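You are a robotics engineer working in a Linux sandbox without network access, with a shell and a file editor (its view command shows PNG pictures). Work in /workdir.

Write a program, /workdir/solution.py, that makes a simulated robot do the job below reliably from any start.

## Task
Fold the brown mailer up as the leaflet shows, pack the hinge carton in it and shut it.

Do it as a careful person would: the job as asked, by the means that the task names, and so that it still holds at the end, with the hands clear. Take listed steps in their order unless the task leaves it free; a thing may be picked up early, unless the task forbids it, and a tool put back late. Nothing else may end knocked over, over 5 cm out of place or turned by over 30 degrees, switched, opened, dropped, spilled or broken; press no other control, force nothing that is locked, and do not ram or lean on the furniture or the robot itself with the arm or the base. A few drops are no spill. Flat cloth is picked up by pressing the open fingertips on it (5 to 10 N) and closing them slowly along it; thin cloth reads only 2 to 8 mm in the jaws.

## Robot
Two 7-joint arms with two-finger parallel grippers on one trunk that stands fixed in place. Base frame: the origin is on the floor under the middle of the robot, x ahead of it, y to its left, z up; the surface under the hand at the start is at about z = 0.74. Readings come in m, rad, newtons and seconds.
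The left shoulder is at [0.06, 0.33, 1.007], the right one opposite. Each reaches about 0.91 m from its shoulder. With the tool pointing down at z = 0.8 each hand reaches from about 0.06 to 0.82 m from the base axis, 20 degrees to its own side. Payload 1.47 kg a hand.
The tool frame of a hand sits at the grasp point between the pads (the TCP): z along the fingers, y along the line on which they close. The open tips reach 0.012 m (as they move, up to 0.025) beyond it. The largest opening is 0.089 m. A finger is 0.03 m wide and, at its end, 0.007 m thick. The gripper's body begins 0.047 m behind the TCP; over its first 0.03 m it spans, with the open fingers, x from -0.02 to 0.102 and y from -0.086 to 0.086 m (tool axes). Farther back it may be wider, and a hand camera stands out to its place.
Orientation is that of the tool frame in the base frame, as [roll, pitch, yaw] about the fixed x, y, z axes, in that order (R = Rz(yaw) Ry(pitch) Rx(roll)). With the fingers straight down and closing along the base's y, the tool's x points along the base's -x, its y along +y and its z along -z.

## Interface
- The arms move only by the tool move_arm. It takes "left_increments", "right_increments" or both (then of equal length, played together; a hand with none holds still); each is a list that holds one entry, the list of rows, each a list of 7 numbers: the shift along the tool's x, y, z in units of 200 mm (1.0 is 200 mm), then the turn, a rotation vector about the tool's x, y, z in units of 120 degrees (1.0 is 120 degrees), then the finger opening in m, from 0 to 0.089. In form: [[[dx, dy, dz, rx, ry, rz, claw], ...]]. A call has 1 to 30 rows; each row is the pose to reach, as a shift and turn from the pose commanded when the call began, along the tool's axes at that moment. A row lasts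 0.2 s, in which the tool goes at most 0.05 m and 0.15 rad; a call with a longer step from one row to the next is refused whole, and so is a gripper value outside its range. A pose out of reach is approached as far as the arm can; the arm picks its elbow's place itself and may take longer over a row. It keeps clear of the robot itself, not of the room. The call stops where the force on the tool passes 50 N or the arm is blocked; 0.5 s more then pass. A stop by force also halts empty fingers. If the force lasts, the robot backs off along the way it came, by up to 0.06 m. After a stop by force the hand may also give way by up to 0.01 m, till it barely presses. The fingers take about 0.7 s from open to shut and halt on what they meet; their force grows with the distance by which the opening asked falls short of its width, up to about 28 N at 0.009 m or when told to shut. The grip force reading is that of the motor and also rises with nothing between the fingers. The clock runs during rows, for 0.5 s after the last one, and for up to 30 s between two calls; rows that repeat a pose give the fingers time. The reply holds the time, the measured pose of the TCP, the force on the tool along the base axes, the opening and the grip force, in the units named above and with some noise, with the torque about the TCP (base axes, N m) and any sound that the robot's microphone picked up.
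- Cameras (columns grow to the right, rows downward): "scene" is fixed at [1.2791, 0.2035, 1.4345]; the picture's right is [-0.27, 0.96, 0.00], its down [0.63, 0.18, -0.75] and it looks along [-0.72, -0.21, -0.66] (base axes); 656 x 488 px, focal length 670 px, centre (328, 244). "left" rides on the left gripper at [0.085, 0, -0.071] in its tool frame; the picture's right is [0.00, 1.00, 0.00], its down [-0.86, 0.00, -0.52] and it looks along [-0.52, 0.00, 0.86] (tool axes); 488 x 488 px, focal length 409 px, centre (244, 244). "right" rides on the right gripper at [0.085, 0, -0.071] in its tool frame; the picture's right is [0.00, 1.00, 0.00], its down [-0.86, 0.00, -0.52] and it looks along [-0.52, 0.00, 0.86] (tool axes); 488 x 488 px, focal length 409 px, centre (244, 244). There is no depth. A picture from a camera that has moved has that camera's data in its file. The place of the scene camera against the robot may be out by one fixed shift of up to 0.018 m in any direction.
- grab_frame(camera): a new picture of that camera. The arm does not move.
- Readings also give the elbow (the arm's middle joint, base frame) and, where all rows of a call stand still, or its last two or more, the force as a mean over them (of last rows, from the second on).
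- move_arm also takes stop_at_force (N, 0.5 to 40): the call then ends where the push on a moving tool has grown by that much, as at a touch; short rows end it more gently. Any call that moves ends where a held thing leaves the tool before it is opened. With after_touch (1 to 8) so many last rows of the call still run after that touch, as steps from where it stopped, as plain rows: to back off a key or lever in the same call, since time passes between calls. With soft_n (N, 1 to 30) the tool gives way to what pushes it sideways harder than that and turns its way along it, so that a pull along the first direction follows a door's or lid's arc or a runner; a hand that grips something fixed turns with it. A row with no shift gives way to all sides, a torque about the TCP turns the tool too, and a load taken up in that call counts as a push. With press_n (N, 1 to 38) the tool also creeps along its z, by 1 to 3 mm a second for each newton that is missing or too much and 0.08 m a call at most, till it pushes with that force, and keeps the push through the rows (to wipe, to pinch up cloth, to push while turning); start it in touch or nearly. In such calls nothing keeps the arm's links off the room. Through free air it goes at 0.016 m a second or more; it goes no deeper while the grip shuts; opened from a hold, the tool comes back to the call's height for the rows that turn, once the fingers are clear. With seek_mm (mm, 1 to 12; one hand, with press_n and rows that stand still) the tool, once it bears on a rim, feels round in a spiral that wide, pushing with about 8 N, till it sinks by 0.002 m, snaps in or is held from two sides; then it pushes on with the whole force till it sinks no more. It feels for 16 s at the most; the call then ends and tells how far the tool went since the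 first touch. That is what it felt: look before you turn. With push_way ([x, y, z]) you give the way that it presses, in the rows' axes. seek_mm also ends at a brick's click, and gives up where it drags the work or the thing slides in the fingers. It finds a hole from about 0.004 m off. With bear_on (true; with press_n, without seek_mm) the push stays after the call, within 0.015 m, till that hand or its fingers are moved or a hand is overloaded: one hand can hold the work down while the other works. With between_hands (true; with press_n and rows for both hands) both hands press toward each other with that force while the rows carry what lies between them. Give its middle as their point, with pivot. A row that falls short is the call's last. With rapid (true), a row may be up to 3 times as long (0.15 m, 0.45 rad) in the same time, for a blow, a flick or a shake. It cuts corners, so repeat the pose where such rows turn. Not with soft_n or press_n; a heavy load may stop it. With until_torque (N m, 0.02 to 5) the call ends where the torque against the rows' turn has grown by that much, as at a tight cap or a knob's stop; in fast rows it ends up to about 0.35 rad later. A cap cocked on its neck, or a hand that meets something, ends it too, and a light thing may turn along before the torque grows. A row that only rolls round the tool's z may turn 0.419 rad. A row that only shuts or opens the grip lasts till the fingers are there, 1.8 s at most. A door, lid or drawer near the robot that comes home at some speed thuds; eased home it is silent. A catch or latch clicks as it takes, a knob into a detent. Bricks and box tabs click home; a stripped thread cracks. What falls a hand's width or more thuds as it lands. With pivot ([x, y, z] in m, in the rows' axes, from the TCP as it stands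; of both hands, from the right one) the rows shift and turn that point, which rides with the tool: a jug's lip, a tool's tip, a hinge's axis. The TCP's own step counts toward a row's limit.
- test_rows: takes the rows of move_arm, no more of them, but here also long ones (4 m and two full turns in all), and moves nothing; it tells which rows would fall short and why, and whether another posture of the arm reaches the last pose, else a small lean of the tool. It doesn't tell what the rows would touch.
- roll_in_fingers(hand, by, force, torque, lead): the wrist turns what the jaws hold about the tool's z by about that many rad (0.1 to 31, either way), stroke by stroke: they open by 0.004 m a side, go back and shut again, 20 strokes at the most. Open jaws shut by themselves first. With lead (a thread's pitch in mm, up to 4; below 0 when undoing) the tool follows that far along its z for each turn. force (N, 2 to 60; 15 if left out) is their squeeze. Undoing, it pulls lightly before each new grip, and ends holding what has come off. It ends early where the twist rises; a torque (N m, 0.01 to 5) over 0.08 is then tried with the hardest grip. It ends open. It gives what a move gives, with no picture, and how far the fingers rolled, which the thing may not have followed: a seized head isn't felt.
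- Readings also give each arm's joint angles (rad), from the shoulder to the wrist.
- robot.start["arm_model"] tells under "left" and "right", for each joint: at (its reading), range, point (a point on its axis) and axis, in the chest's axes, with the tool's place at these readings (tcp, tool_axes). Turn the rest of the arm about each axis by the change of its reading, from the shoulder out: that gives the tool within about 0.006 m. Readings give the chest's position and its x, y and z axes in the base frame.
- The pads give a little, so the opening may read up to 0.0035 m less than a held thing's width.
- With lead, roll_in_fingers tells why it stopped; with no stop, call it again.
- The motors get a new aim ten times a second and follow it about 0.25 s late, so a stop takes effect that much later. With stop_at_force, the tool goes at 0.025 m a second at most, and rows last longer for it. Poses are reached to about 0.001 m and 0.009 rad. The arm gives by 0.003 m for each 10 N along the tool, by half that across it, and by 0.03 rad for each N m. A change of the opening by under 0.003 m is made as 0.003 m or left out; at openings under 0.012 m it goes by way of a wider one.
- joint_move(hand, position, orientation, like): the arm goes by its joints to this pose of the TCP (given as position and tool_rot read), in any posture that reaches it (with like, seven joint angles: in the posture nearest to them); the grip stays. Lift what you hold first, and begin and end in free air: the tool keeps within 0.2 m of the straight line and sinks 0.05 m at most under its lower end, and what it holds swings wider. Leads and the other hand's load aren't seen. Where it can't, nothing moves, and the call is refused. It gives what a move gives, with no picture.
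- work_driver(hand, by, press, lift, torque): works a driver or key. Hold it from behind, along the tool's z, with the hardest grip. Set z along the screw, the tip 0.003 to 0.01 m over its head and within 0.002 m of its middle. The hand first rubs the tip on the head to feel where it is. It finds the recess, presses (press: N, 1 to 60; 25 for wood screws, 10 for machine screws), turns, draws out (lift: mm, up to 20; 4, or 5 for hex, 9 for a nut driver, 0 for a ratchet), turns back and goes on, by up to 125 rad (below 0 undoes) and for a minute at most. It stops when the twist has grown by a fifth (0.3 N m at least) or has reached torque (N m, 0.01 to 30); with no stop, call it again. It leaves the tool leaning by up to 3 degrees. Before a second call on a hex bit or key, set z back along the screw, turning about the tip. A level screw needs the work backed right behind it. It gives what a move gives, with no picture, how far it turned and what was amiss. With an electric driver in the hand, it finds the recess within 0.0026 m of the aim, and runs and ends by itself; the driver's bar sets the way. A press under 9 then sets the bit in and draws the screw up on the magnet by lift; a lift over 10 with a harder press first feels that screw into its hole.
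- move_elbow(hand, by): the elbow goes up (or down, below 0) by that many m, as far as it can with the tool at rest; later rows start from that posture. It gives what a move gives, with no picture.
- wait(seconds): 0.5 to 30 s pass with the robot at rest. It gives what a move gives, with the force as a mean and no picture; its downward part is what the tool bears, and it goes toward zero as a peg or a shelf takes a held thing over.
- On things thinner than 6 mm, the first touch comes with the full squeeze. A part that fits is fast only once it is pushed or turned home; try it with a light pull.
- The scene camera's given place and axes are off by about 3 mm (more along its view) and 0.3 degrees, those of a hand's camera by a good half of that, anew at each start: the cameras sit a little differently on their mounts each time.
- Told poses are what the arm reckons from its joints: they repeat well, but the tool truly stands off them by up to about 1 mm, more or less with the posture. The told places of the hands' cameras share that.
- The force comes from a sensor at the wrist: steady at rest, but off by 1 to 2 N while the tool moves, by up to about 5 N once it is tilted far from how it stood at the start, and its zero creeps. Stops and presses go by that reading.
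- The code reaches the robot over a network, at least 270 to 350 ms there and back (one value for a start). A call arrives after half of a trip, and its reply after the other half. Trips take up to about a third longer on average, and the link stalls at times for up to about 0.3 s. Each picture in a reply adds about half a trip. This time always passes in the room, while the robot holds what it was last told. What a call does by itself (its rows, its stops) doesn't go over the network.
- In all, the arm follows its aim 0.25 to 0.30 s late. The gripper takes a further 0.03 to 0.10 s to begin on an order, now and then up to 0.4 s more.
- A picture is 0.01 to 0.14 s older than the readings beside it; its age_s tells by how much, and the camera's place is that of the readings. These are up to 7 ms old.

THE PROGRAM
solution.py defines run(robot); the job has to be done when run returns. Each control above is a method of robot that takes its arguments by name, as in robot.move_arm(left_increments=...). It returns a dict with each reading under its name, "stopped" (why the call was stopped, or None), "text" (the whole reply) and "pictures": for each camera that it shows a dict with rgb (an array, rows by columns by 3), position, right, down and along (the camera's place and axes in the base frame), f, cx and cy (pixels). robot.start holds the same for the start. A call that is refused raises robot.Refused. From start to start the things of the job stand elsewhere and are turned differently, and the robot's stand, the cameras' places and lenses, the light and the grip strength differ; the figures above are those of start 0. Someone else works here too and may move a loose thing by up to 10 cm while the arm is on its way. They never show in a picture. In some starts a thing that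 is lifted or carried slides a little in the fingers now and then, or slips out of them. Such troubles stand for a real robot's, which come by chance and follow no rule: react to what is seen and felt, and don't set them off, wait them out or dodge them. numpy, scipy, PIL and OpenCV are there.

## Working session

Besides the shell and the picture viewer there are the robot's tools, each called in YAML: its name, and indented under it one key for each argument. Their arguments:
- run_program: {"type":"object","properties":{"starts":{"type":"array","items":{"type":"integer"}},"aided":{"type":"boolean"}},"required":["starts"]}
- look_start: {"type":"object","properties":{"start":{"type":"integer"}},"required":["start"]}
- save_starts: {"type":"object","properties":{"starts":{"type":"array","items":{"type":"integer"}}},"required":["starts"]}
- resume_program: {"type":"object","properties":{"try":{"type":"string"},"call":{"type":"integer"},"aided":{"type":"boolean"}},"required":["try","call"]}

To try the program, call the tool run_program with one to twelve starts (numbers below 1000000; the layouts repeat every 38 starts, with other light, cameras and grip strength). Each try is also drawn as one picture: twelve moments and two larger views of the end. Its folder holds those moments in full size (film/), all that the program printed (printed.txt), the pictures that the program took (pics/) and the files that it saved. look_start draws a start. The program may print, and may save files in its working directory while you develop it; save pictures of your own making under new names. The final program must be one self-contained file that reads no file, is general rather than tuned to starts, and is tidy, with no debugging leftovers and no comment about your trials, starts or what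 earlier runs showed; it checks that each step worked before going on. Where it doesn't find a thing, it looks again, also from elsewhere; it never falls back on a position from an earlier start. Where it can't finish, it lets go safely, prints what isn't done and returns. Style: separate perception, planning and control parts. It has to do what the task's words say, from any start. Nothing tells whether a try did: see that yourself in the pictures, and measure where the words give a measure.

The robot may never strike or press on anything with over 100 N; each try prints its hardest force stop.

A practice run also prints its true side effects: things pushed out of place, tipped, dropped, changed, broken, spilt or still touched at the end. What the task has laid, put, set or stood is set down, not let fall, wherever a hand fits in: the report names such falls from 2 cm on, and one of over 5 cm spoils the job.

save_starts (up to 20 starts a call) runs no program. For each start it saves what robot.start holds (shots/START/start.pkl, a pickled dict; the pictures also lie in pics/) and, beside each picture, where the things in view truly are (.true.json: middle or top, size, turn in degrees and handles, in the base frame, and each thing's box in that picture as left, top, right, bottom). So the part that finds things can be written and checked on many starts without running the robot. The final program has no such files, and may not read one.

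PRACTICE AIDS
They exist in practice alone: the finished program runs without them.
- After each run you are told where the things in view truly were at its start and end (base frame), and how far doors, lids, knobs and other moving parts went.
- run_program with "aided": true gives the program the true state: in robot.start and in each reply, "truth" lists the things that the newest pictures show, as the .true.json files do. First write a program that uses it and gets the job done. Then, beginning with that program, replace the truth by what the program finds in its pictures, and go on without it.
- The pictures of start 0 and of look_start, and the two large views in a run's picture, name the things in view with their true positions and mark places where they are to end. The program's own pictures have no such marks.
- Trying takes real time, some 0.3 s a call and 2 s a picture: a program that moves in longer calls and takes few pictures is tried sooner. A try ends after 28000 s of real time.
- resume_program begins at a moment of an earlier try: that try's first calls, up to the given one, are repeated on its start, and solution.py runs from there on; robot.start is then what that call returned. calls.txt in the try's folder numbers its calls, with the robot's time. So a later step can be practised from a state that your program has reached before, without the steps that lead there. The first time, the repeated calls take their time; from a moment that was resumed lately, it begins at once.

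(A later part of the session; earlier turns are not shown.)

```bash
            step = np.clip((self.push(hand) - free - 20 * Z) / 2.2, -4, 4) * (0, 1, 1)
            self.stroke(hand, moved(shift(step), [self.where(hand)]))
        if (self.push(hand) - free)[2] < 10:
            raise Trouble('the fingers have missed the ears')
        self.let_go(other_hand(hand))

    def hold_side(self, end):
        """Has a hand hold its finished double wall, and the other let go."""
        hand = WORKER[end]
        if self.holds.get(hand) != 'side':
            entry = [side_vice(end, 36, 130), side_vice(end, 36)]
            self.reach(hand, entry)
            self.stroke(hand, entry)
            self.pinch_side(end)
        if other_hand(hand) in self.holds:
            self.let_go(other_hand(hand))

    def pinch_side(self, end):
        hand = WORKER[end]
        self.holds[hand] = 'side'
        for opening in (32, 26, 21, 17, 13, 9):
            self.stroke(hand, [side_vice(end, opening)])
        self.stroke(hand, [(side_vice(end, 9)[0], 0.0)] * 3)
        if not 7.5 < self.arms.opening(hand) < 11:
            raise Trouble('the double wall has not come together')

    def roll_side(self, end):
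        """Rolls a side over its ears and pinches it till its tab is in the slot. The hand keeps its hold."""
        hand = WORKER[end]
        if self.mailer.angles['outer', end] < 12:
            self.lift_side(end)
        if self.mailer.angles['inner', -end] > 70:
            self.hold_side(-end)
        else:
            self.hold_ears(-end)
        scoop, roll = side_scoop(end), side_roll(end)
        self.reach(hand, scoop + roll)
        self.look({'back': 88})
        self.stroke(hand, scoop)
        self.stroke(hand, roll)
        self.pinch_side(end)
        self.mailer = self.mailer.copy({('outer', end): 90, ('top', end): 80, ('inner', end): 100})

    def seat_side(self, end):
        """Lets go of a double wall and presses it down flat."""
        hand = WORKER[end]
        if self.holds.get(hand) != 'side':
            self.hold_side(end)
        loose = side_vice(end, 9)[0], 60.0
        self.stroke(hand, [loose] * 4 + [raised(loose, 62)] + [side_top(end, 68)] * 4)
        del self.holds[hand]
        self.stroke(hand, [side_top(end, 56), side_top(end, 47.5)], stride=3)
        self.stroke(hand, [side_top(end, 60), side_top(end, 130)])
        self.look({('outer', end): 90, ('top', end): 90, ('inner', end): 90})

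    def fold_tuck(self):
        hand = WORKER[-1]
        entry, there, back = tuck_stroke(self.mailer, -1)
        self.set_up(hand, {0: entry + there + back})
        self.reach(hand, entry + there + back)
        self.stroke(hand, entry)
        if not 0.3 < self.arms.opening(hand) < 5:
            raise Trouble('the tuck is not in the jaws')
        self.stroke(hand, there)
        self.stroke(hand, back)
        self.look({'tuck': 55})

    def fold_wing(self, end):
        hand = WORKER[end]
        rise = self.set_up(hand, {rise: sum(wing_stroke(self.mailer, end, rise), []) for rise in (34, 45)})
        there, back = wing_stroke(self.mailer, end, rise)
        self.reach(hand, there + back)
        self.stroke(hand, there)
        self.stroke(hand, back)
        self.look({('wing', end): 94})

    def make_room(self, rate):
        """Frees both hands, with the mailer at a place that has a good rating."""
        if rate(self.mailer) < 0.5:
            self.set_up('right', {0: [(inverse(self.mailer.frame) @ rest_pose('right'), 0.0)]}, rate)
        for hand in list(self.holds):
            self.let_go(hand)

    def find_carton(self, near=None):
        """Looks for the carton, if need be from several places."""
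        targets = [] if near is None else [near.frame[:3, 3]]
        targets += [np.array([x, self.mailer.y + y, TABLE]) for x, y in ((800, -100), (self.mailer.x, 0), (650, -150))]
        for target in (None, *targets):
            if target is not None:
                self.park('right')
                self.view('left', target, (150, 180, 120))
            carton = self.eyes.carton(self.mailer)
            if carton:
                self.planner.things['carton'] = carton
                return carton
        raise Trouble('the carton is not to be seen')

    def come_to_carton(self, hand, carton, stops):
        """Takes a hand to the first of these stops (base frame) and gives the motion that the carton has made."""
        self.travel(hand, stops, ('carton',))
        seen = self.find_carton(carton)
        yaw = wrap(heading(seen.frame[:3, 0]) - heading(carton.frame[:3, 0]), 180)
        way = seen.frame[:3, 3] - carton.frame[:3, 3]
        if np.linalg.norm(way) + abs(yaw) > 25:
            return None
        return shift(way) @ turn(Z, yaw, carton.frame[:3, 3])

    def grip_carton(self, hand, carton, stops):
        """Grips the carton at the first of these stops (base frame), unless it has been moved."""
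        self.watch(other_hand(hand)) if stops[-1][1] == 59 else None
        motion = self.come_to_carton(hand, carton, [raised(stops[0], 70, WIDE), *stops])
        if motion is None:
            return False
        grip, = moved(motion, stops[:1])
        self.arms.move(hand, [raised(grip, height, WIDE) for height in (70, 25, 0)]
                       + [(grip[0], opening) for opening in (78, 70, 62, 54, 0, 0)])
        if abs(self.arms.opening(hand) - CARTON[1]) > 5:
            raise Trouble('the carton is not in the jaws')
        self.arms.move(hand, [raised(grip, 8)], laden=True)
        return True

    def bring_nearer(self, carton):
        """Sets the carton down in front of the mailer or, if no grip can reach it, turns it."""
        for hand in HANDS:
            self.park(hand)
        rating, option = self.planner.far_grip(carton, self.mailer)
        better, push = self.planner.nudge(carton, self.mailer) if rating < 0.45 else (-np.inf, None)
        if max(rating, better) < 0:
            raise Trouble('the carton is out of reach')
        if better > rating:
            hand, stops, _ = push
            motion = self.come_to_carton(hand, carton, stops)
            if motion is not None:
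                self.arms.move(hand, moved(motion, stops))
            return
        hand, grip = option
        stops = self.planner.fetch(carton, hand, grip, self.mailer)
        if self.grip_carton(hand, carton, stops):
            self.arms.move(hand, stops[2:], stride=25, laden=True)
            self.arms.move(hand, [(stops[-1][0], WIDE)] * 3 + [raised(stops[-1], 70, WIDE)])

    def packed(self):
        carton = self.planner.things.get('carton')
        return bool(carton) and all(abs(apply(inverse(self.mailer.frame), carton.frame[:3, 3])[:2]) < (40, 32))

    def pack(self):
        """Brings the carton within easy reach, grips it from above and sets it down in the mailer."""
        def way_in(option):
            _, sign, flip = option
            there, down, _ = packing(flip)
            grip = carton_grip(carton, sign * carton.frame[:3, 0])
            return [grip, raised(grip, 8)] + self.placed(there + down)

        def rate(option):
            stops = way_in(option)
            return min(self.planner.rate_carry(option[0], carton, stops[:3], self.mailer),
                       self.planner.rate(option[0], rows_through(stops[0], stops[1:]), ignore=('carton',)))

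        self.make_room(lambda station: self.planner.rate('left', moved(station.frame, packing(-1)[0]), ignore=('carton',)))
        self.park('right')
        for _ in range(6):
            carton = self.find_carton()
            if self.packed():
                return
            rating, option = rated(itertools.product(('left',), (1, -1), (-1, 1)), rate)
            if rating < 0.5:
                self.bring_nearer(carton)
                continue
            self.watch('right')
            if self.grip_carton('left', carton, way_in(option)):
                self.put_in('left', option[2])
                self.find_carton()
                return

    def put_in(self, hand, flip):
        there, down, away = packing(flip)
        self.stroke(hand, there[:1], stride=25, laden=True)
        try:
            self.check_place()
        except Trouble:
            self.arms.move(hand, [raised(self.arms.told[hand], -9)])
            raise
        self.stroke(hand, there, stride=20, laden=True)
        self.arms.play(hand, rows_through(self.arms.told[hand], self.placed(down), 4), stop_at_force=5)
        lack = self.where(hand)[0][:3, 3] - down[-1][0][:3, 3]
        self.stroke(hand, moved(shift(lack), away))
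        self.look()

    def shut(self):
        """One hand stands behind the mailer while the other shuts the lid."""
        def rate(option, station):
            end, flip = option
            return self.planner.rate_pair(WORKER[-end], moved(station.frame, sum(lid_stroke(self.mailer, flip), [])),
                                          moved(station.frame, [raised(backstop(end, 25), 70), backstop(end, 0)]))

        options = ((1, 1), (1, -1), (-1, -1), (-1, 1))
        self.planner.things.pop('carton', None)
        self.make_room(lambda station: rated(options, lambda option: rate(option, station))[0])
        end, flip = best(options, lambda option: rate(option, self.mailer))
        stopper, hand = WORKER[end], WORKER[-end]
        swing, press = lid_stroke(self.mailer, flip)
        entry = [raised(backstop(end, 25), 70)] + [backstop(end, gap) for gap in (25, 8, 0)]
        self.park(stopper)
        self.travel(hand, self.placed(swing + press))
        self.reach(stopper, entry)
        self.stroke(stopper, entry)
        self.holds[stopper] = 'stop'
        self.stroke(hand, swing)
        self.stroke(hand, press)
        self.stroke(hand, [raised(press[-1], 15), raised(press[-1], 150)])
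        self.let_go(stopper)
        self.look({'lid': 89, 'tuck': 90})

    def steps(self):
        """Each step with its name and with the test that it has worked."""
        def beyond(name, angle):
            return lambda: self.mailer.angles[name] > angle

        step = functools.partial
        yield 'the front wall', self.fold_front, beyond('front', 55)
        yield "the back wall's crease", self.break_back, beyond('back', 17)
        yield 'the back wall', self.fold_back, beyond('back', 55)
        for end in (1, -1):
            for wall in ('back', 'front'):
                yield f'a {wall} ear', step(self.fold_ear, wall, end), beyond((wall + ' ear', end), 72)
            yield 'an outer side wall', step(self.lift_side, end), beyond(('outer', end), 22)
        for end in (1, -1):
            yield 'an inner side wall', step(self.roll_side, end), beyond(('inner', end), 75)
        for end in (1, -1):
            yield 'a tab', step(self.seat_side, end), lambda end=end: (
                WORKER[end] not in self.holds and self.mailer.angles['inner', end] > 75)
        yield 'the tuck', self.fold_tuck, beyond('tuck', 35)
        for end in (-1, 1):
            yield 'a wing', step(self.fold_wing, end), beyond(('wing', end), 82)
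        yield 'the packing of the carton', self.pack, self.packed
        yield 'the shutting of the lid', self.shut, lambda: min(self.mailer.angles['lid'], self.mailer.angles['tuck']) > 80

    def carry_out(self, name, step, done):
        """Tries a step till it has worked."""
        for _ in range(4):
            if done():
                return
            try:
                step()
            except Trouble as trouble:
                print(f'Trouble with {name}: {trouble}')
                self.clear_off()
                self.look()
        if not done():
            raise Trouble(f'{name} has not worked')
EOF
cat > dev/aid.py <<'EOF'


# ---------------- practice helpers
import pickle, json, time, traceback
np.set_printoptions(precision=1,suppress=True,linewidth=200)
TN={'front wall':'front','back wall':'back','lid':'lid','tuck flap':'tuck'}
for e_,w_ in ((1,'left'),(-1,'right')):
    for a_,b_ in (('front ear','front ear'),('back ear','back ear'),('outer wall','outer'),('wall top','top'),('inner wall','inner'),('lid wing','wing')): TN[w_+' '+a_]=(b_,e_)
def short(n): return n if isinstance(n,str) else ''.join(w[0] for w in n[0].split())+('+' if n[1]>0 else '-')
def show(m): return '(%.1f %.1f %.1f) '%(m.x,m.y,m.yaw)+' '.join('%s=%.0f'%(short(k),v) for k,v in m.angles.items() if abs(v)>2.5)
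def from_truth(things,old=None):
    T={t['name'].replace('brown mailer ',''):t for t in things}
    m=old.copy() if old else Mailer(0,0,0)
    for k,t in T.items():
        if k in TN: m.angles[TN[k]]=t['now']
    m.tilt=None
    if 'brown mailer' in T:
        t=T['brown mailer']; m.x,m.y,m.yaw=t['centre'][0]*1000,t['centre'][1]*1000,wrap(t['yaw']+180); m.tilt=t['tilt']
    m.T=T
    return m
def true_things(T):
    l=T.get('mailer leaflet',{'centre':[0.65,-0.154,0.873],'yaw':180}); c=T.get('hinge carton')
    out={'leaflet':leaflet_at(l['centre'][0]*1e3,l['centre'][1]*1e3+95,wrap(l['yaw'],180))}
    if c: out['carton']=Block(shift(np.array(c['centre'])*1e3)@turn(Z,c['yaw']),CARTON)
    return out
def first_truth(n):
    th=[]
    for c in ('scene','left','right'):
        d=json.load(open(f'/workdir/shots/{n%38}/pics/000_{c}.true.json')); th+=d if isinstance(d,list) else d.get('things',d)
    return th
class TrueEyes:
    """truth instead of pictures; keeps the pictures with their truth for offline work"""
    def __init__(s,robot,arms): s.r=robot; s.a=arms; s.k=0; s.tag=''
    def truth(s,info,cams=('scene','left','right')):
        out=[]; pics={}
        for c in cams:
            r=s.r.grab_frame(camera=c); out+=r.get('truth',[]); p=dict(r['pictures'][c]); p['rgb']=cv2.imencode('.jpg',p['rgb'],[1,97,cv2.IMWRITE_JPEG_SAMPLING_FACTOR,0x111111])[1]; pics[c]=p
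            if 'heard' in r: print('   HEARD in picture',r['heard'])
        pickle.dump(dict(pics=pics,truth=out,tag=s.tag,bodies={h:s.a.body(h) for h in HANDS},tools={h:s.a.tool(h) for h in HANDS},openings={h:s.a.opening(h) for h in HANDS},**info),open('look%02d.pkl'%s.k,'wb')); s.k+=1
        return out
    def survey(s):
        m=from_truth(s.r.start.get('truth',[])+s.truth({})); print('survey',show(m)); return m,true_things(m.T)
    def mailer(s,e,changes,held):
        m=from_truth(s.truth(dict(expected=(e.x,e.y,e.yaw,e.angles),changes=changes,held=held)),e); d=apply(inverse(e.frame),m.frame[:3,3])
        print('  see%d t=%.0f'%(s.k-1,s.a.reply['clock']),'off %.1f %.1f %.1f tilt %s'%(d[0],d[1],wrap(m.yaw-e.yaw),m.tilt),' '.join('%s=%.0f'%(short(k),v) for k,v in m.angles.items() if k in changes or abs(v-e.angles[k])>4),'(%.0f %.0f %.0f)'%(m.x,m.y,m.yaw)); return m
    def carton(s,m):
        c=true_things(from_truth(s.truth(dict(carton=(m.x,m.y,m.yaw,m.angles)))).T).get('carton'); print('  carton',c and (c.frame[:3,3],round(heading(c.frame[:3,0])))); return c
class LoudArms(Arms):
    job=None; loud=False
    def st(s,h):
        m=s.job.mailer; I=inverse(m.frame); T=s.tool(h); g=s.opening(h); txt=s.reply['text']; extra=''
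        if 'heard' in s.reply: extra+=' HEARD '+str(s.reply['heard'])
        for w in ('short',):
            if w in txt: extra+=' ['+txt[max(0,txt.find(w)-40):txt.find(w)+40].replace('\n',' ')+']'
        return '%s%s F%s g%.1f'%(h[0],apply(I@T,(0,0,finger_reach(g))),I[:3,:3]@s.force(h),g)+('/%.0fN'%s.reply[h+'_finger_force'] if 5<g<50 else '')+(' STOP '+s.reply['stopped'][:80] if s.reply['stopped'] else '')+extra
    def play(s,h,rows,**o):
        r=Arms.play(s,h,rows,**o)
        if s.job.mailer and (s.loud or r or 'short' in s.reply['text'] or 'heard' in s.reply):
            d=''
            if 'truth' in s.reply:
                a=s.now(); ch={k:v for k,v in a.angles.items() if abs(v-s.last.get(k,0))>1.5}; s.last|=ch
                d='box %s %.0f t%s '%(apply(inverse(s.job.mailer.frame),a.frame[:3,3])[:2],wrap(a.yaw-s.job.mailer.yaw),a.tilt)+' '.join('%s=%.0f'%(short(k),v) for k,v in ch.items())
            print('   %.0f'%s.reply['clock'],s.st(h),d)
        return r
    last={}
    seen=None
    def now(s):
        s.seen=from_truth(s.reply.get('truth',[]),s.seen or s.job.mailer); return s.seen
def chunks(job,hand,stops,n):
    for a in range(0,len(stops),n): job.stroke(hand,stops[a:a+n])
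_rated=rated
def rated(options,rate):
    import sys
    r=_rated(options,rate); f=sys._getframe(1)
    if f.f_code.co_name=='best' and r[0]<0.9: print('   (%s rates %.2f)'%(f.f_back.f_code.co_name,r[0]))
    return r
def go(job,first=0,last=99):
    for k,(name,step,done) in enumerate(job.steps()):
        if first<=k<=last:
            job.eyes.tag='%d %s'%(k,name); print('--',k,name,'t=%.0f'%job.arms.reply['clock']); job.carry_out(name,step,done)
def practice(robot,start=None,holds=None):
    """for resumed runs give the start number and what the hands hold"""
    if start is not None: robot.start['arm_model']=pickle.load(open('/workdir/shots/%d/start.pkl'%(start%38),'rb'))['arm_model']
    arms=LoudArms(robot); job=Job(arms,TrueEyes(robot,arms)); arms.job=job
    if start is None: job.survey()
    else:
        job.mailer,job.planner.things=job.eyes.survey(); job.planner.things['leaflet']=true_things(from_truth(first_truth(start)).T)['leaflet']
    for h,k in (holds or {}).items(): arms.told[h]=(arms.told[h][0],0.0); job.holds[h]=k
    return job
EOF
cat > dev/e18.py <<'EOF'
def run(robot):
    j=practice(robot); j.arms.loud=True
    try: go(j); print('DONE',show(j.mailer))
    except Trouble as e: print('GAVE UP',e)
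    j.clear_off()
EOF
cat > dev/fake.py <<'EOF'
"""offline dry run: a robot that goes exactly where it is told; the mailer does what is expected"""
import sys,glob; sys.path.insert(0,'/workdir')
exec(''.join(open(f).read() for f in sorted(glob.glob('/workdir/src/[a-y]_*.py'))+['/workdir/dev/aid.py']))
class FakeRobot:
    Refused=KeyboardInterrupt
    def __init__(s,n):
        s.start=pickle.load(open('/workdir/shots/%d/start.pkl'%n,'rb')); s.n=n
        s.k={h:Kinematics(s.start,h) for h in HANDS}; s.q={h:np.array(s.start[h+'_joint angles']) for h in HANDS}
        s.T={h:s.k[h].forward(s.q[h])[0] for h in HANDS}; s.g={h:88. for h in HANDS}; s.t=0; s.bad=[]; s.jumps=0; s.job=None
    def reply(s):
        r=dict(clock=s.t,stopped=None,text='')
        for h in HANDS:
            names={f.name for f in traceback.extract_stack()}
            r[h+'_position']=s.T[h][:3,3]/1e3; r[h+'_tool_rot']=Rotation.from_matrix(s.T[h][:3,:3]).as_euler('xyz'); r[h+'_joint angles']=s.q[h]
            r[h+'_opening']=max(s.g[h],50 if 'grip_carton' in names else 9 if 'pinch_side' in names else 2.5)/1e3
            r[h+'_contact_force']=np.array([0,0,20.*(s.job.holds.get(h)=='press')])
        return r
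    def move_arm(s,**k):
        for h in HANDS:
            if h+'_increments' in k:
                T0=s.T[h]; rows=k[h+'_increments'][0]
                for r in rows:
                    s.T[h]=T0@pose(Rotation.from_rotvec(np.radians(120*np.array(r[3:6]))).as_matrix(),200*np.array(r[:3])); s.g[h]=r[6]*1e3
                    s.q[h],e=s.k[h].solve(s.T[h],s.q[h])
                    if e>1: s.bad.append((h,round(e),[f.name for f in traceback.extract_stack()][-6:-3]))
        s.t+=0.2*len(rows)+0.9; return s.reply()
    def joint_move(s,hand,position,orientation,like):
        s.T[hand]=pose(Rotation.from_euler('xyz',orientation).as_matrix(),np.array(position)*1e3); s.q[hand]=np.array(like); s.t+=2.2; s.jumps+=1; return s.reply()
class FakeEyes:
    def __init__(s,n): s.m=from_truth(first_truth(n)); s.c=true_things(s.m.T)['carton']
    def survey(s): return s.m,true_things(s.m.T)
    def mailer(s,e,*a): return e.copy()
    def carton(s,m): return s.c
LOG=[]
def rated(options,rate):
    r=_rated(options,rate); f=sys._getframe(1)
    if f.f_code.co_name=='best' and r[0]<0.9: LOG.append('%s:%.2f'%(f.f_back.f_code.co_name,r[0]))
    return r
def fake(n):
    r=FakeRobot(n); a=Arms(r); e=FakeEyes(n); j=Job(a,e); r.job=j
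    j.feel_edge=lambda hand,stop_at,way,reach,force:(j.stroke(hand,[stop_at(reach,-1)]),(reach,force/1.8,-1))[1]; a.bear=lambda *x:None
    P=j.planner; fetch,nudge,put,far=P.fetch,P.nudge,j.put_in,P.far_grip
    def f2(c,h,g,m):
        st=fetch(c,h,g,m); way=unit(g[0][:3,0]*(1,1,0)); c2=carton_at(*c.frame[:2,3],heading(way)); e.next=Block(st[-1][0]@inverse(g[0])@c2.frame,CARTON)
        LOG.append('fetch %s lean %.0f skew %.0f r%.1f'%(h,np.degrees(np.arccos(-g[0][2,2])),wrap(heading(way)-heading(c.frame[:3,0]),180),far(c,m)[0])); return st
    def n2(c,m):
        x=nudge(c,m); LOG.append('nudge %.2f'%x[0]); e.next=x[1] and Block(x[1][2]@c.frame,CARTON); return x
    bn=j.bring_nearer
    def b2(c): bn(c); e.c=e.next
    def p2(*x): put(*x); e.c=carton_at(j.mailer.x,j.mailer.y,j.mailer.yaw,3)
    P.fetch,P.nudge,j.put_in,j.bring_nearer=f2,n2,p2,b2
    j.survey(); return j,r
def dry(n):
    j,r=fake(n); out=[]; t=time.time(); last=None
    for k,(name,step,done) in enumerate(j.steps()):
        LOG.clear()
        try: step(); assert done()
        except Trouble as e: out.append('%d FAILS %s %s'%(k,e,LOG)); break
        p=(round(j.mailer.x),round(j.mailer.y),round(j.mailer.yaw))
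        if LOG or r.bad or p!=last: out.append('%d%s%s%s'%(k,p if p!=last else '',LOG or '',r.bad[:1] or '')); r.bad=[]; last=p
    print(n,'t=%.0f jumps %d cpu %.0f'%(r.t,r.jumps,time.time()-t),' '.join(out),flush=True)
if __name__=='__main__':
    for n in sys.argv[1:]: dry(int(n))
EOF
python - <<'EOF'
s=open('/workdir/dev/off.py').read()
s=s.replace("    r=FakeRobot(n); a=Arms(r); j=Job(a,FakeEyes(n)); j.mailer","    j,r=fake(n); j.mailer")
open('/workdir/dev/off.py','w').write(s)
s=open('/workdir/src/g_job.py').read()
s=s.replace("        self.watch(other_hand(hand)) if stops[-1][1] == 59 else None\n","")
open('/workdir/src/g_job.py','w').write(s)
EOF
./mk.sh e18; export OMP_NUM_THREADS=1 OPENBLAS_NUM_THREADS=1; (python dev/fake.py 24 0 & python dev/fake.py 11 3; wait)
```

```text
24 t=375 jumps 36 cpu 15 0(566, 59, 1) 1(480, 81, -75) 2(480, 81, -90) 3(480, 81, -105) 16['fetch left lean 35 skew 0 r1.5'] 17 FAILS there is no room for the arms ['route:-0.84']
0 t=385 jumps 37 cpu 24 0(587, 49, -4) 1(480, 81, -90) 3(480, 81, -105) 16['fetch:0.79', 'fetch right lean 45 skew -22 r0.6', 'fetch left lean 0 skew 0 r2.3'] 17 FAILS there is no room for the arms ['route:-0.84']
11 t=379 jumps 36 cpu 39 0(536, 232, 28) 1(480, 231, -90)['break_back:0.78'] 2(520, 231, -75) 3(480, 231, -105) 16['fetch left lean 35 skew 0 r2.1'] 17 FAILS there is no room for the arms ['route:-0.67']Traceback (most recent call last):
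  File "/workdir/dev/fake.py", line 63, in <module>
    for n in sys.argv[1:]: dry(int(n))
                           ~~~^^^^^^^^
  File "/workdir/dev/fake.py", line 57, in dry
    try: step(); assert done()
                        ~~~~^^
AssertionError
```

```bash
cd /workdir && ls && wc -l src/*.py dev/*.py && cat src/a_geom.py src/b_model.py
```

```text
dev
mk.sh
old
pics
runs
shots
solution.py
src
start0
    92 src/a_geom.py
   114 src/b_model.py
   215 src/c_arm.py
   294 src/e_strokes.py
   195 src/f_planner.py
   551 src/g_job.py
    89 dev/aid.py
    13 dev/c1.py
    13 dev/c2.py
    10 dev/c3.py
     9 dev/c4.py
    20 dev/c5.py
    82 dev/chk.py
    12 dev/e1.py
     8 dev/e10.py
     7 dev/e11.py
    13 dev/e12.py
    11 dev/e13.py
    14 dev/e14.py
     9 dev/e15.py
    27 dev/e16.py
     7 dev/e17.py
     5 dev/e18.py
    28 dev/e2.py
    29 dev/e3.py
    11 dev/e4.py
    10 dev/e5.py
    10 dev/e6.py
    19 dev/e7.py
     8 dev/e8.py
     6 dev/e9.py
    63 dev/fake.py
   114 dev/lib0.py
    14 dev/mont.py
    14 dev/off.py
   178 dev/ops.py
    23 dev/rect.py
    18 dev/rect2.py
     9 dev/t1.py
    12 dev/t2.py
  2376 total
import functools
import itertools
import re

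import cv2
import numpy as np
from scipy.spatial.transform import Rotation

# ----------------------------------------------------------------------------------------------
# Geometry. Lengths are in mm and angles in degrees; a pose is a 4 x 4 matrix.
# ----------------------------------------------------------------------------------------------

X, Y, Z = np.eye(3)


class Trouble(Exception):
    """Something that keeps a step of the job from being done."""


def sin(angle):
    return np.sin(np.radians(angle))


def cos(angle):
    return np.cos(np.radians(angle))


def wrap(angle, period=360.0):
    return (angle + period / 2) % period - period / 2


def unit(vector):
    vector = np.asarray(vector, float)
    return vector / np.linalg.norm(vector)


def pose(rotation=None, position=(0, 0, 0)):
    result = np.eye(4)
    if rotation is not None:
        result[:3, :3] = rotation
    result[:3, 3] = position
    return result


def shift(vector):
    return pose(None, vector)


def turn(axis, angle, about=(0, 0, 0)):
    """The motion that turns things by `angle` about the line along the unit `axis` through `about`."""
    x, y, z = axis
    cross = np.array([[0, -z, y], [z, 0, -x], [-y, x, 0]], float)
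    rotation = np.eye(3) + sin(angle) * cross + (1 - cos(angle)) * cross @ cross
    return pose(rotation, np.asarray(about, float) - rotation @ about)


def inverse(frame):
    return pose(frame[:3, :3].T, -frame[:3, :3].T @ frame[:3, 3])


def apply(frame, points):
    return np.asarray(points, float) @ frame[:3, :3].T + frame[:3, 3]


def axes(z, x):
    """The rotation whose z axis is along `z` and whose x axis is as near to `x` as can be."""
    z = unit(z)
    x = unit(np.asarray(x, float) - z * (z @ x))
    return np.column_stack([x, np.cross(z, x), z])


def rotation_vector(rotation):
    return Rotation.from_matrix(rotation).as_rotvec()


def blend(first, second, share):
    spin = rotation_vector(first[:3, :3].T @ second[:3, :3])
    return pose(first[:3, :3] @ Rotation.from_rotvec(spin * share).as_matrix(),
                first[:3, 3] + share * (second[:3, 3] - first[:3, 3]))


def steps(first, last, step):
    """Evenly spaced values from `first` to `last`, both included, at most `step` apart."""
    return np.linspace(first, last, max(2, int(np.ceil(abs(last - first) / step)) + 1))


def heading(vector):
    return np.degrees(np.arctan2(vector[1], vector[0]))


def bearing(angle):
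    return np.array([cos(angle), sin(angle), 0.0])


# ----------------------------------------------------------------------------------------------
# The mailer. Its frame lies on the table under the middle of its floor: x runs along the floor,
# y points to the front wall and z up. The two ends are called +1 and -1 after the sign of x.
# ----------------------------------------------------------------------------------------------

TABLE = 740.0
CARD = 3.0
HALF_LENGTH, HALF_WIDTH, WALL = 88.3, 51.5, 51.0
EAR_HINGE, EAR = 84.7, 47.3
TOP_HINGE, INNER_HINGE, SIDE_END = 139.5, 146.0, 194.0
LID_HINGE, TUCK_HINGE, TUCK_END = -102.5, -202.0, -246.0
WING_HINGE, WING = 77.0, 41.0
CARTON, LEAFLET = (100.0, 50.0, 26.0), (420.0, 6.0, 312.0)


def _mirrored(half):
    return half + [(-x, y) for x, y in half[::-1]]


def _panels():
    """Name -> (parent, point on the crease, way from the crease into the panel, outline) in the flat blank."""
    panels = {
        'floor': (None, None, None, _mirrored([(HALF_LENGTH, -HALF_WIDTH), (HALF_LENGTH, HALF_WIDTH)])),
        'front': ('floor', (0, HALF_WIDTH), Y,
                  _mirrored([(86, HALF_WIDTH), (86, 102.3), (11, 102.3), (8, 94.5), (3, 91.7)])),
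        'back': ('floor', (0, -HALF_WIDTH), -Y, _mirrored([(86, LID_HINGE), (86, -HALF_WIDTH)])),
        'lid': ('back', (0, LID_HINGE), -Y, _mirrored([(WING_HINGE, TUCK_HINGE), (WING_HINGE, LID_HINGE)])),
        'tuck': ('lid', (0, TUCK_HINGE), -Y,
                 _mirrored([(54, TUCK_END), (63, -243.6), (69.6, -237), (72, -228), (72, TUCK_HINGE)])),
    }
    ear = [(EAR_HINGE, 53.5), (127, 53.5), (132, 58), (132, 84), (107, 99.5), (EAR_HINGE, 99.5)]
    wing = [(WING_HINGE, -195), (118, -179), (118, -145), (114.9, -129.3), (106, -116), (92.7, -107.1),
            (WING_HINGE, -104)]
    for end in (1, -1):
        def place(points, side=1):
            return [(end * x, side * y) for x, y in points]

        def strip(near, far, half_near, half_far):
            return place([(near, -half_near), (far, -half_far), (far, half_far), (near, half_near)])

        panels['front ear', end] = ('front', (end * EAR_HINGE, 0), end * X, place(ear))
        panels['back ear', end] = ('back', (end * EAR_HINGE, 0), end * X, place(ear, -1))
        panels['wing', end] = ('lid', (end * WING_HINGE, 0), end * X, place(wing))
        panels['outer', end] = ('floor', (end * HALF_LENGTH, 0), end * X, strip(HALF_LENGTH, TOP_HINGE, 52, 52))
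        panels['top', end] = (('outer', end), (end * TOP_HINGE, 0), end * X, strip(TOP_HINGE, INNER_HINGE, 52, 52))
        panels['inner', end] = (('top', end), (end * INNER_HINGE, 0), end * X, strip(INNER_HINGE, SIDE_END, 48, 45))
    return panels


PANELS = _panels()


def crease(name, angle):
    """The motion of a panel against its parent when their crease is folded by `angle`."""
    _, point, way, _ = PANELS[name]
    return turn(np.cross(way, Z), angle, (*point, CARD / 2))


class Mailer:
    """Where the mailer stands and how far each of its creases is folded."""

    def __init__(self, x, y, yaw, angles=None):
        self.x, self.y, self.yaw = x, y, yaw
        self.angles = {name: 0.0 for name in PANELS if name != 'floor'} | dict(angles or {})

    def copy(self, angles=None):
        return Mailer(self.x, self.y, self.yaw, self.angles | dict(angles or {}))

    @property
    def frame(self):
        return shift((self.x, self.y, TABLE)) @ turn(Z, self.yaw)

    def offset(self, other):
        """About how far the corners of the floor lie from those of another mailer."""
        return np.hypot(self.x - other.x, self.y - other.y) + 2 * abs(wrap(self.yaw - other.yaw))

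    def held_by(self, tool):
        """The mailer with its front wall brought between the jaws of this tool."""
        across = tool[:3, 1] * np.sign(tool[:3, 1] @ self.frame[:3, 1])
        along = bearing(heading(across) - 90)
        middle = tool[:3, 3] - HALF_WIDTH * across + ((self.frame[:3, 3] - tool[:3, 3]) @ along) * along
        return Mailer(middle[0], middle[1], heading(along), self.angles | {'front': 90.0})

    def panel(self, name, angle=None):
        """Takes points of the flat blank to where they are on this panel, in the mailer's frame."""
        if name == 'floor':
            return np.eye(4)
        return self.panel(PANELS[name][0]) @ crease(name, self.angles[name] if angle is None else angle)

    def outline(self, name, level=CARD / 2):
        flat = np.array([(x, y, level) for x, y in PANELS[name][3]])
        return apply(self.frame @ self.panel(name), flat)


class Block:
    """A box-shaped thing in the room."""

    def __init__(self, frame, size):
        self.frame, self.half = frame, np.asarray(size, float) / 2

    def distance(self, points):
        excess = abs(apply(inverse(self.frame), points)) - self.half
        return np.linalg.norm(np.maximum(excess, 0), axis=1) + np.minimum(excess.max(axis=1), 0)


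def carton_at(x, y, yaw, floor=0.0):
    return Block(shift((x, y, TABLE + floor + CARTON[2] / 2)) @ turn(Z, yaw), CARTON)


def leaflet_at(x, foot, yaw=0.0):
    """The leaflet stands on its long edge, whose middle is at (x, foot), and leans back to the right."""
    return Block(shift((x, foot, TABLE)) @ turn(Z, yaw) @ turn(X, 31.8) @ shift(LEAFLET[2] / 2 * Z), LEAFLET)
```

```bash
cd /workdir && cat src/c_arm.py
```

```text
# ----------------------------------------------------------------------------------------------
# The arms. A stop is a pose of the TCP with an opening of the fingers.
# ----------------------------------------------------------------------------------------------

HANDS = ('left', 'right')
PAD = 7.0
WIDE = 88.0


def other_hand(hand):
    return HANDS[hand == 'left']


def finger_reach(opening):
    """How far the fingertips stand out beyond the TCP."""
    return np.sqrt(55.0 ** 2 - (opening / 2 - 9.0) ** 2) - 31.5


def stop(point, z, x, opening=0.0, spot=(0, 0, 0)):
    """The stop that puts `spot` (tool axes, from the middle between the fingertips) at `point`."""
    rotation = axes(z, x)
    return pose(rotation, point - rotation @ (np.asarray(spot, float) + finger_reach(opening) * Z)), opening


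def moved(motion, stops):
    return [(motion @ frame, opening) for frame, opening in stops]


def rows_through(begin, stops, stride=45.0, swing=8.0):
    """Stops close enough to be rows; a stop that repeats the last one is kept as a pause."""
    rows = []
    for end in stops:
        way = np.linalg.norm(end[0][:3, 3] - begin[0][:3, 3])
        angle = np.degrees(np.linalg.norm(rotation_vector(begin[0][:3, :3].T @ end[0][:3, :3])))
        count = max(1, int(np.ceil(max(way / stride, angle / swing) - 1e-6)))
        rows += [(blend(begin[0], end[0], k / count), begin[1] + (end[1] - begin[1]) * k / count)
                 for k in range(1, count + 1)]
        begin = end
    return rows


class Kinematics:
    def __init__(self, start, hand):
        model = start['arm_model'][hand]
        chest = pose(np.array(start['chest axes']).T, 1000 * np.array(start['chest position']))
        self.home = np.array(model['at'])
        self.limits = np.array(model['range'])
        self.points = apply(chest, 1000 * np.array(model['point']))
        self.axes = np.array([unit(chest[:3, :3] @ axis) for axis in model['axis']])
        tool = np.array(model['tool_axes'])
        self.tool = chest @ pose(axes(tool[2], tool[0]), 1000 * np.array(model['tcp']))
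        self.shoulder = self.points[0]

    def forward(self, joints):
        """The tool's pose, and a point on each joint's axis with that axis."""
        motion, points, directions = np.eye(4), [], []
        for point, axis, change in zip(self.points, self.axes, np.degrees(joints - self.home)):
            points.append(apply(motion, point))
            directions.append(motion[:3, :3] @ axis)
            motion = motion @ turn(axis, change, point)
        return motion @ self.tool, np.array(points), np.array(directions)

    def solve(self, target, joints, wish=None, rounds=40):
        """Joints near the given ones for a pose, drawn toward `wish`, and the miss in mm."""
        pull = np.array([0.15, 0, 0.5, 0, 0.15, 0, 0])
        for done in range(rounds):
            tool, points, directions = self.forward(joints)
            jacobian = np.vstack([np.cross(directions, tool[:3, 3] - points).T, 300 * directions.T])
            miss = np.concatenate([target[:3, 3] - tool[:3, 3],
                                   300 * rotation_vector(target[:3, :3] @ tool[:3, :3].T)])
            back = jacobian.T @ np.linalg.inv(jacobian @ jacobian.T + 10 * np.eye(6))
            change = back @ miss
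            if wish is not None and done < rounds - 8:
                change += (np.eye(7) - back @ jacobian) @ ((wish - joints) * pull)
            size = abs(change).max()
            if size < 1e-3:
                break
            joints = np.clip(joints + change * min(1, 0.4 / size), self.limits[:, 0] + 0.05, self.limits[:, 1] - 0.05)
        return joints, np.linalg.norm(miss)

    def postures(self, target):
        """Joints for a pose with the elbow up, one set for each way in which the wrist can be wound."""
        toward = np.radians(heading(target[:3, 3] - 200 * target[:3, 2] - self.shoulder)) * self.axes[0, 2]
        found = []
        for roll in (0.0, -2.4, 2.4):
            for twist in (0.0, -1.2, 1.2):
                wish = np.array([toward, 0.2, 0, 1.3, twist, 1.1, roll])
                joints, miss = self.solve(target, wish, wish * (1, 1, 1, 1, 0, 1, 1))
                if miss < 1 and all(abs(joints - other).max() > 0.3 for other in found):
                    found.append(joints)
        return found

    def follow(self, joints, frames):
        """The joints along poses, or None where one of them is out of reach."""
        track = []
        for frame in frames:
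            joints, miss = self.solve(frame, joints)
            if miss > 1:
                return None
            track.append(joints)
        return np.array(track)

    def margin(self, track):
        """How far the joints stay from the ends of their ranges, in rad."""
        return np.minimum(track - self.limits[:, 0], self.limits[:, 1] - track).min()

    def slack(self, track):
        """How much farther the arm could stretch, in mm."""
        links = np.linalg.norm(self.points[3] - self.points[1]) + np.linalg.norm(self.points[4] - self.points[3])
        return links - max(np.linalg.norm(self.forward(joints)[1][4] - self.shoulder) for joints in track)

    def track(self, frames):
        """The joints along poses from the posture that suits them best, or None."""
        tracks = [self.follow(joints, frames) for joints in self.postures(frames[0])]
        tracks = [track for track in tracks if track is not None]
        return max(tracks, default=None,
                   key=lambda track: min(self.margin(track), 0.5) - 0.3 * abs(track[:, 2]).max()
                   - 0.1 * abs(track[:, 4]).max())


def gripper_balls(frame, opening):
    """Balls (x, y, z, radius) that roughly fill the gripper; the fingers come first."""
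    tip, half = finger_reach(opening), opening / 2
    balls = [(0, side * (half + out), tip - back, radius)
             for out, back, radius in ((4, 10, 10), (7, 30, 13), (25, 64, 22)) for side in (1, -1)]
    balls += [(5, 25, -75, 30), (5, -25, -75, 30), (0, 0, -125, 45), (0, 0, -185, 45), (0, 0, -247, 46),
              (-36, 0, -99, 24), (55, 0, -90, 14), (93, 0, -80, 28)]
    balls = np.array(balls, float)
    return np.column_stack([apply(frame, balls[:, :3]), balls[:, 3]])


def arm_balls(kinematics, joints, opening):
    tool, points, _ = kinematics.forward(joints)
    links = [np.column_stack([np.linspace(first, last, count), np.full(count, radius)])
             for first, last, count, radius in ((points[1], points[3], 5, 58), (points[3], points[4], 8, 50),
                                                (points[4], apply(tool, (0, 0, -247)), 3, 48))]
    return np.vstack([gripper_balls(tool, opening), *links])


class Arms:
    """Sends the arms along stops and keeps track of what they were last told and what they read."""

    def __init__(self, robot):
        self.robot = robot
        self.reply = robot.start
        self.kinematics = {hand: Kinematics(robot.start, hand) for hand in HANDS}
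        self.told = {hand: (self.tool(hand), min(WIDE, self.opening(hand))) for hand in HANDS}

    def tool(self, hand):
        rotation = Rotation.from_euler('xyz', self.reply[hand + '_tool_rot']).as_matrix()
        return pose(rotation, 1000 * np.array(self.reply[hand + '_position']))

    def opening(self, hand):
        return 1000 * self.reply[hand + '_opening']

    def force(self, hand):
        return np.array(self.reply[hand + '_contact_force'])

    def joints(self, hand):
        return np.array(self.reply[hand + '_joint angles'])

    def body(self, hand):
        return arm_balls(self.kinematics[hand], self.joints(hand), self.opening(hand))

    def call(self, control, **arguments):
        try:
            self.reply = control(**arguments)
        except self.robot.Refused as refusal:
            raise Trouble(str(refusal)) from refusal

    def play(self, hand, rows, **options):
        """One call of up to 30 rows; gives why it was stopped, or None."""
        def increment(frame, opening):
            step = inverse(self.told[hand][0]) @ frame
            spin = np.degrees(rotation_vector(step[:3, :3]))
            return [float(value) for value in (*step[:3, 3] / 200, *spin / 120, opening / 1000)]

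        self.call(self.robot.move_arm, **{hand + '_increments': [[increment(*row) for row in rows]]}, **options)
        self.told[hand] = (self.tool(hand), rows[-1][1]) if self.reply['stopped'] else rows[-1]
        return self.reply['stopped']

    def move(self, hand, stops, stride=45.0, laden=False):
        """Goes along stops. Card that hinges between the pads ends a call, but not the move; a lost load does."""
        while stops:
            rows = rows_through(self.told[hand], stops, stride)
            stopped = self.play(hand, rows[:30])
            if stopped and (laden or 'left the tool' not in stopped):
                raise Trouble(stopped)
            row = re.search(r'row (\d+)', stopped or '')
            stops = rows[int(row[1]) if row else 30:]
            if stopped and not stops:
                self.play(hand, rows_through(self.told[hand], rows[-1:]))

    def jump(self, hand, frame, joints):
        """Goes by the joints to a pose, in the posture nearest to `joints`."""
        self.call(self.robot.joint_move, hand=hand, position=(frame[:3, 3] / 1000).tolist(), like=joints.tolist(),
                  orientation=Rotation.from_matrix(frame[:3, :3]).as_euler('xyz').tolist())
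        self.told[hand] = (self.tool(hand) if self.reply['stopped'] else frame, self.told[hand][1])
        if self.reply['stopped']:
            raise Trouble(self.reply['stopped'])

    def bear(self, hand, force):
        """Leans with this force on what lies just under the fingers, without dragging it sideways."""
        free = self.force(hand)
        inward = self.kinematics[hand].shoulder - self.told[hand][0][:3, 3]
        step = (0.35 * unit(inward * (1, 1, 0)) - Z) * force / 2.2
        for _ in range(5):
            self.move(hand, moved(shift(step), [self.told[hand]]), stride=5)
            excess = self.force(hand) - free - force * Z
            if np.linalg.norm(excess) < 0.17 * force:
                return
            step = np.clip(excess / 2.2, -8, 8)
        raise Trouble('the fingers find nothing firm to lean on')
```

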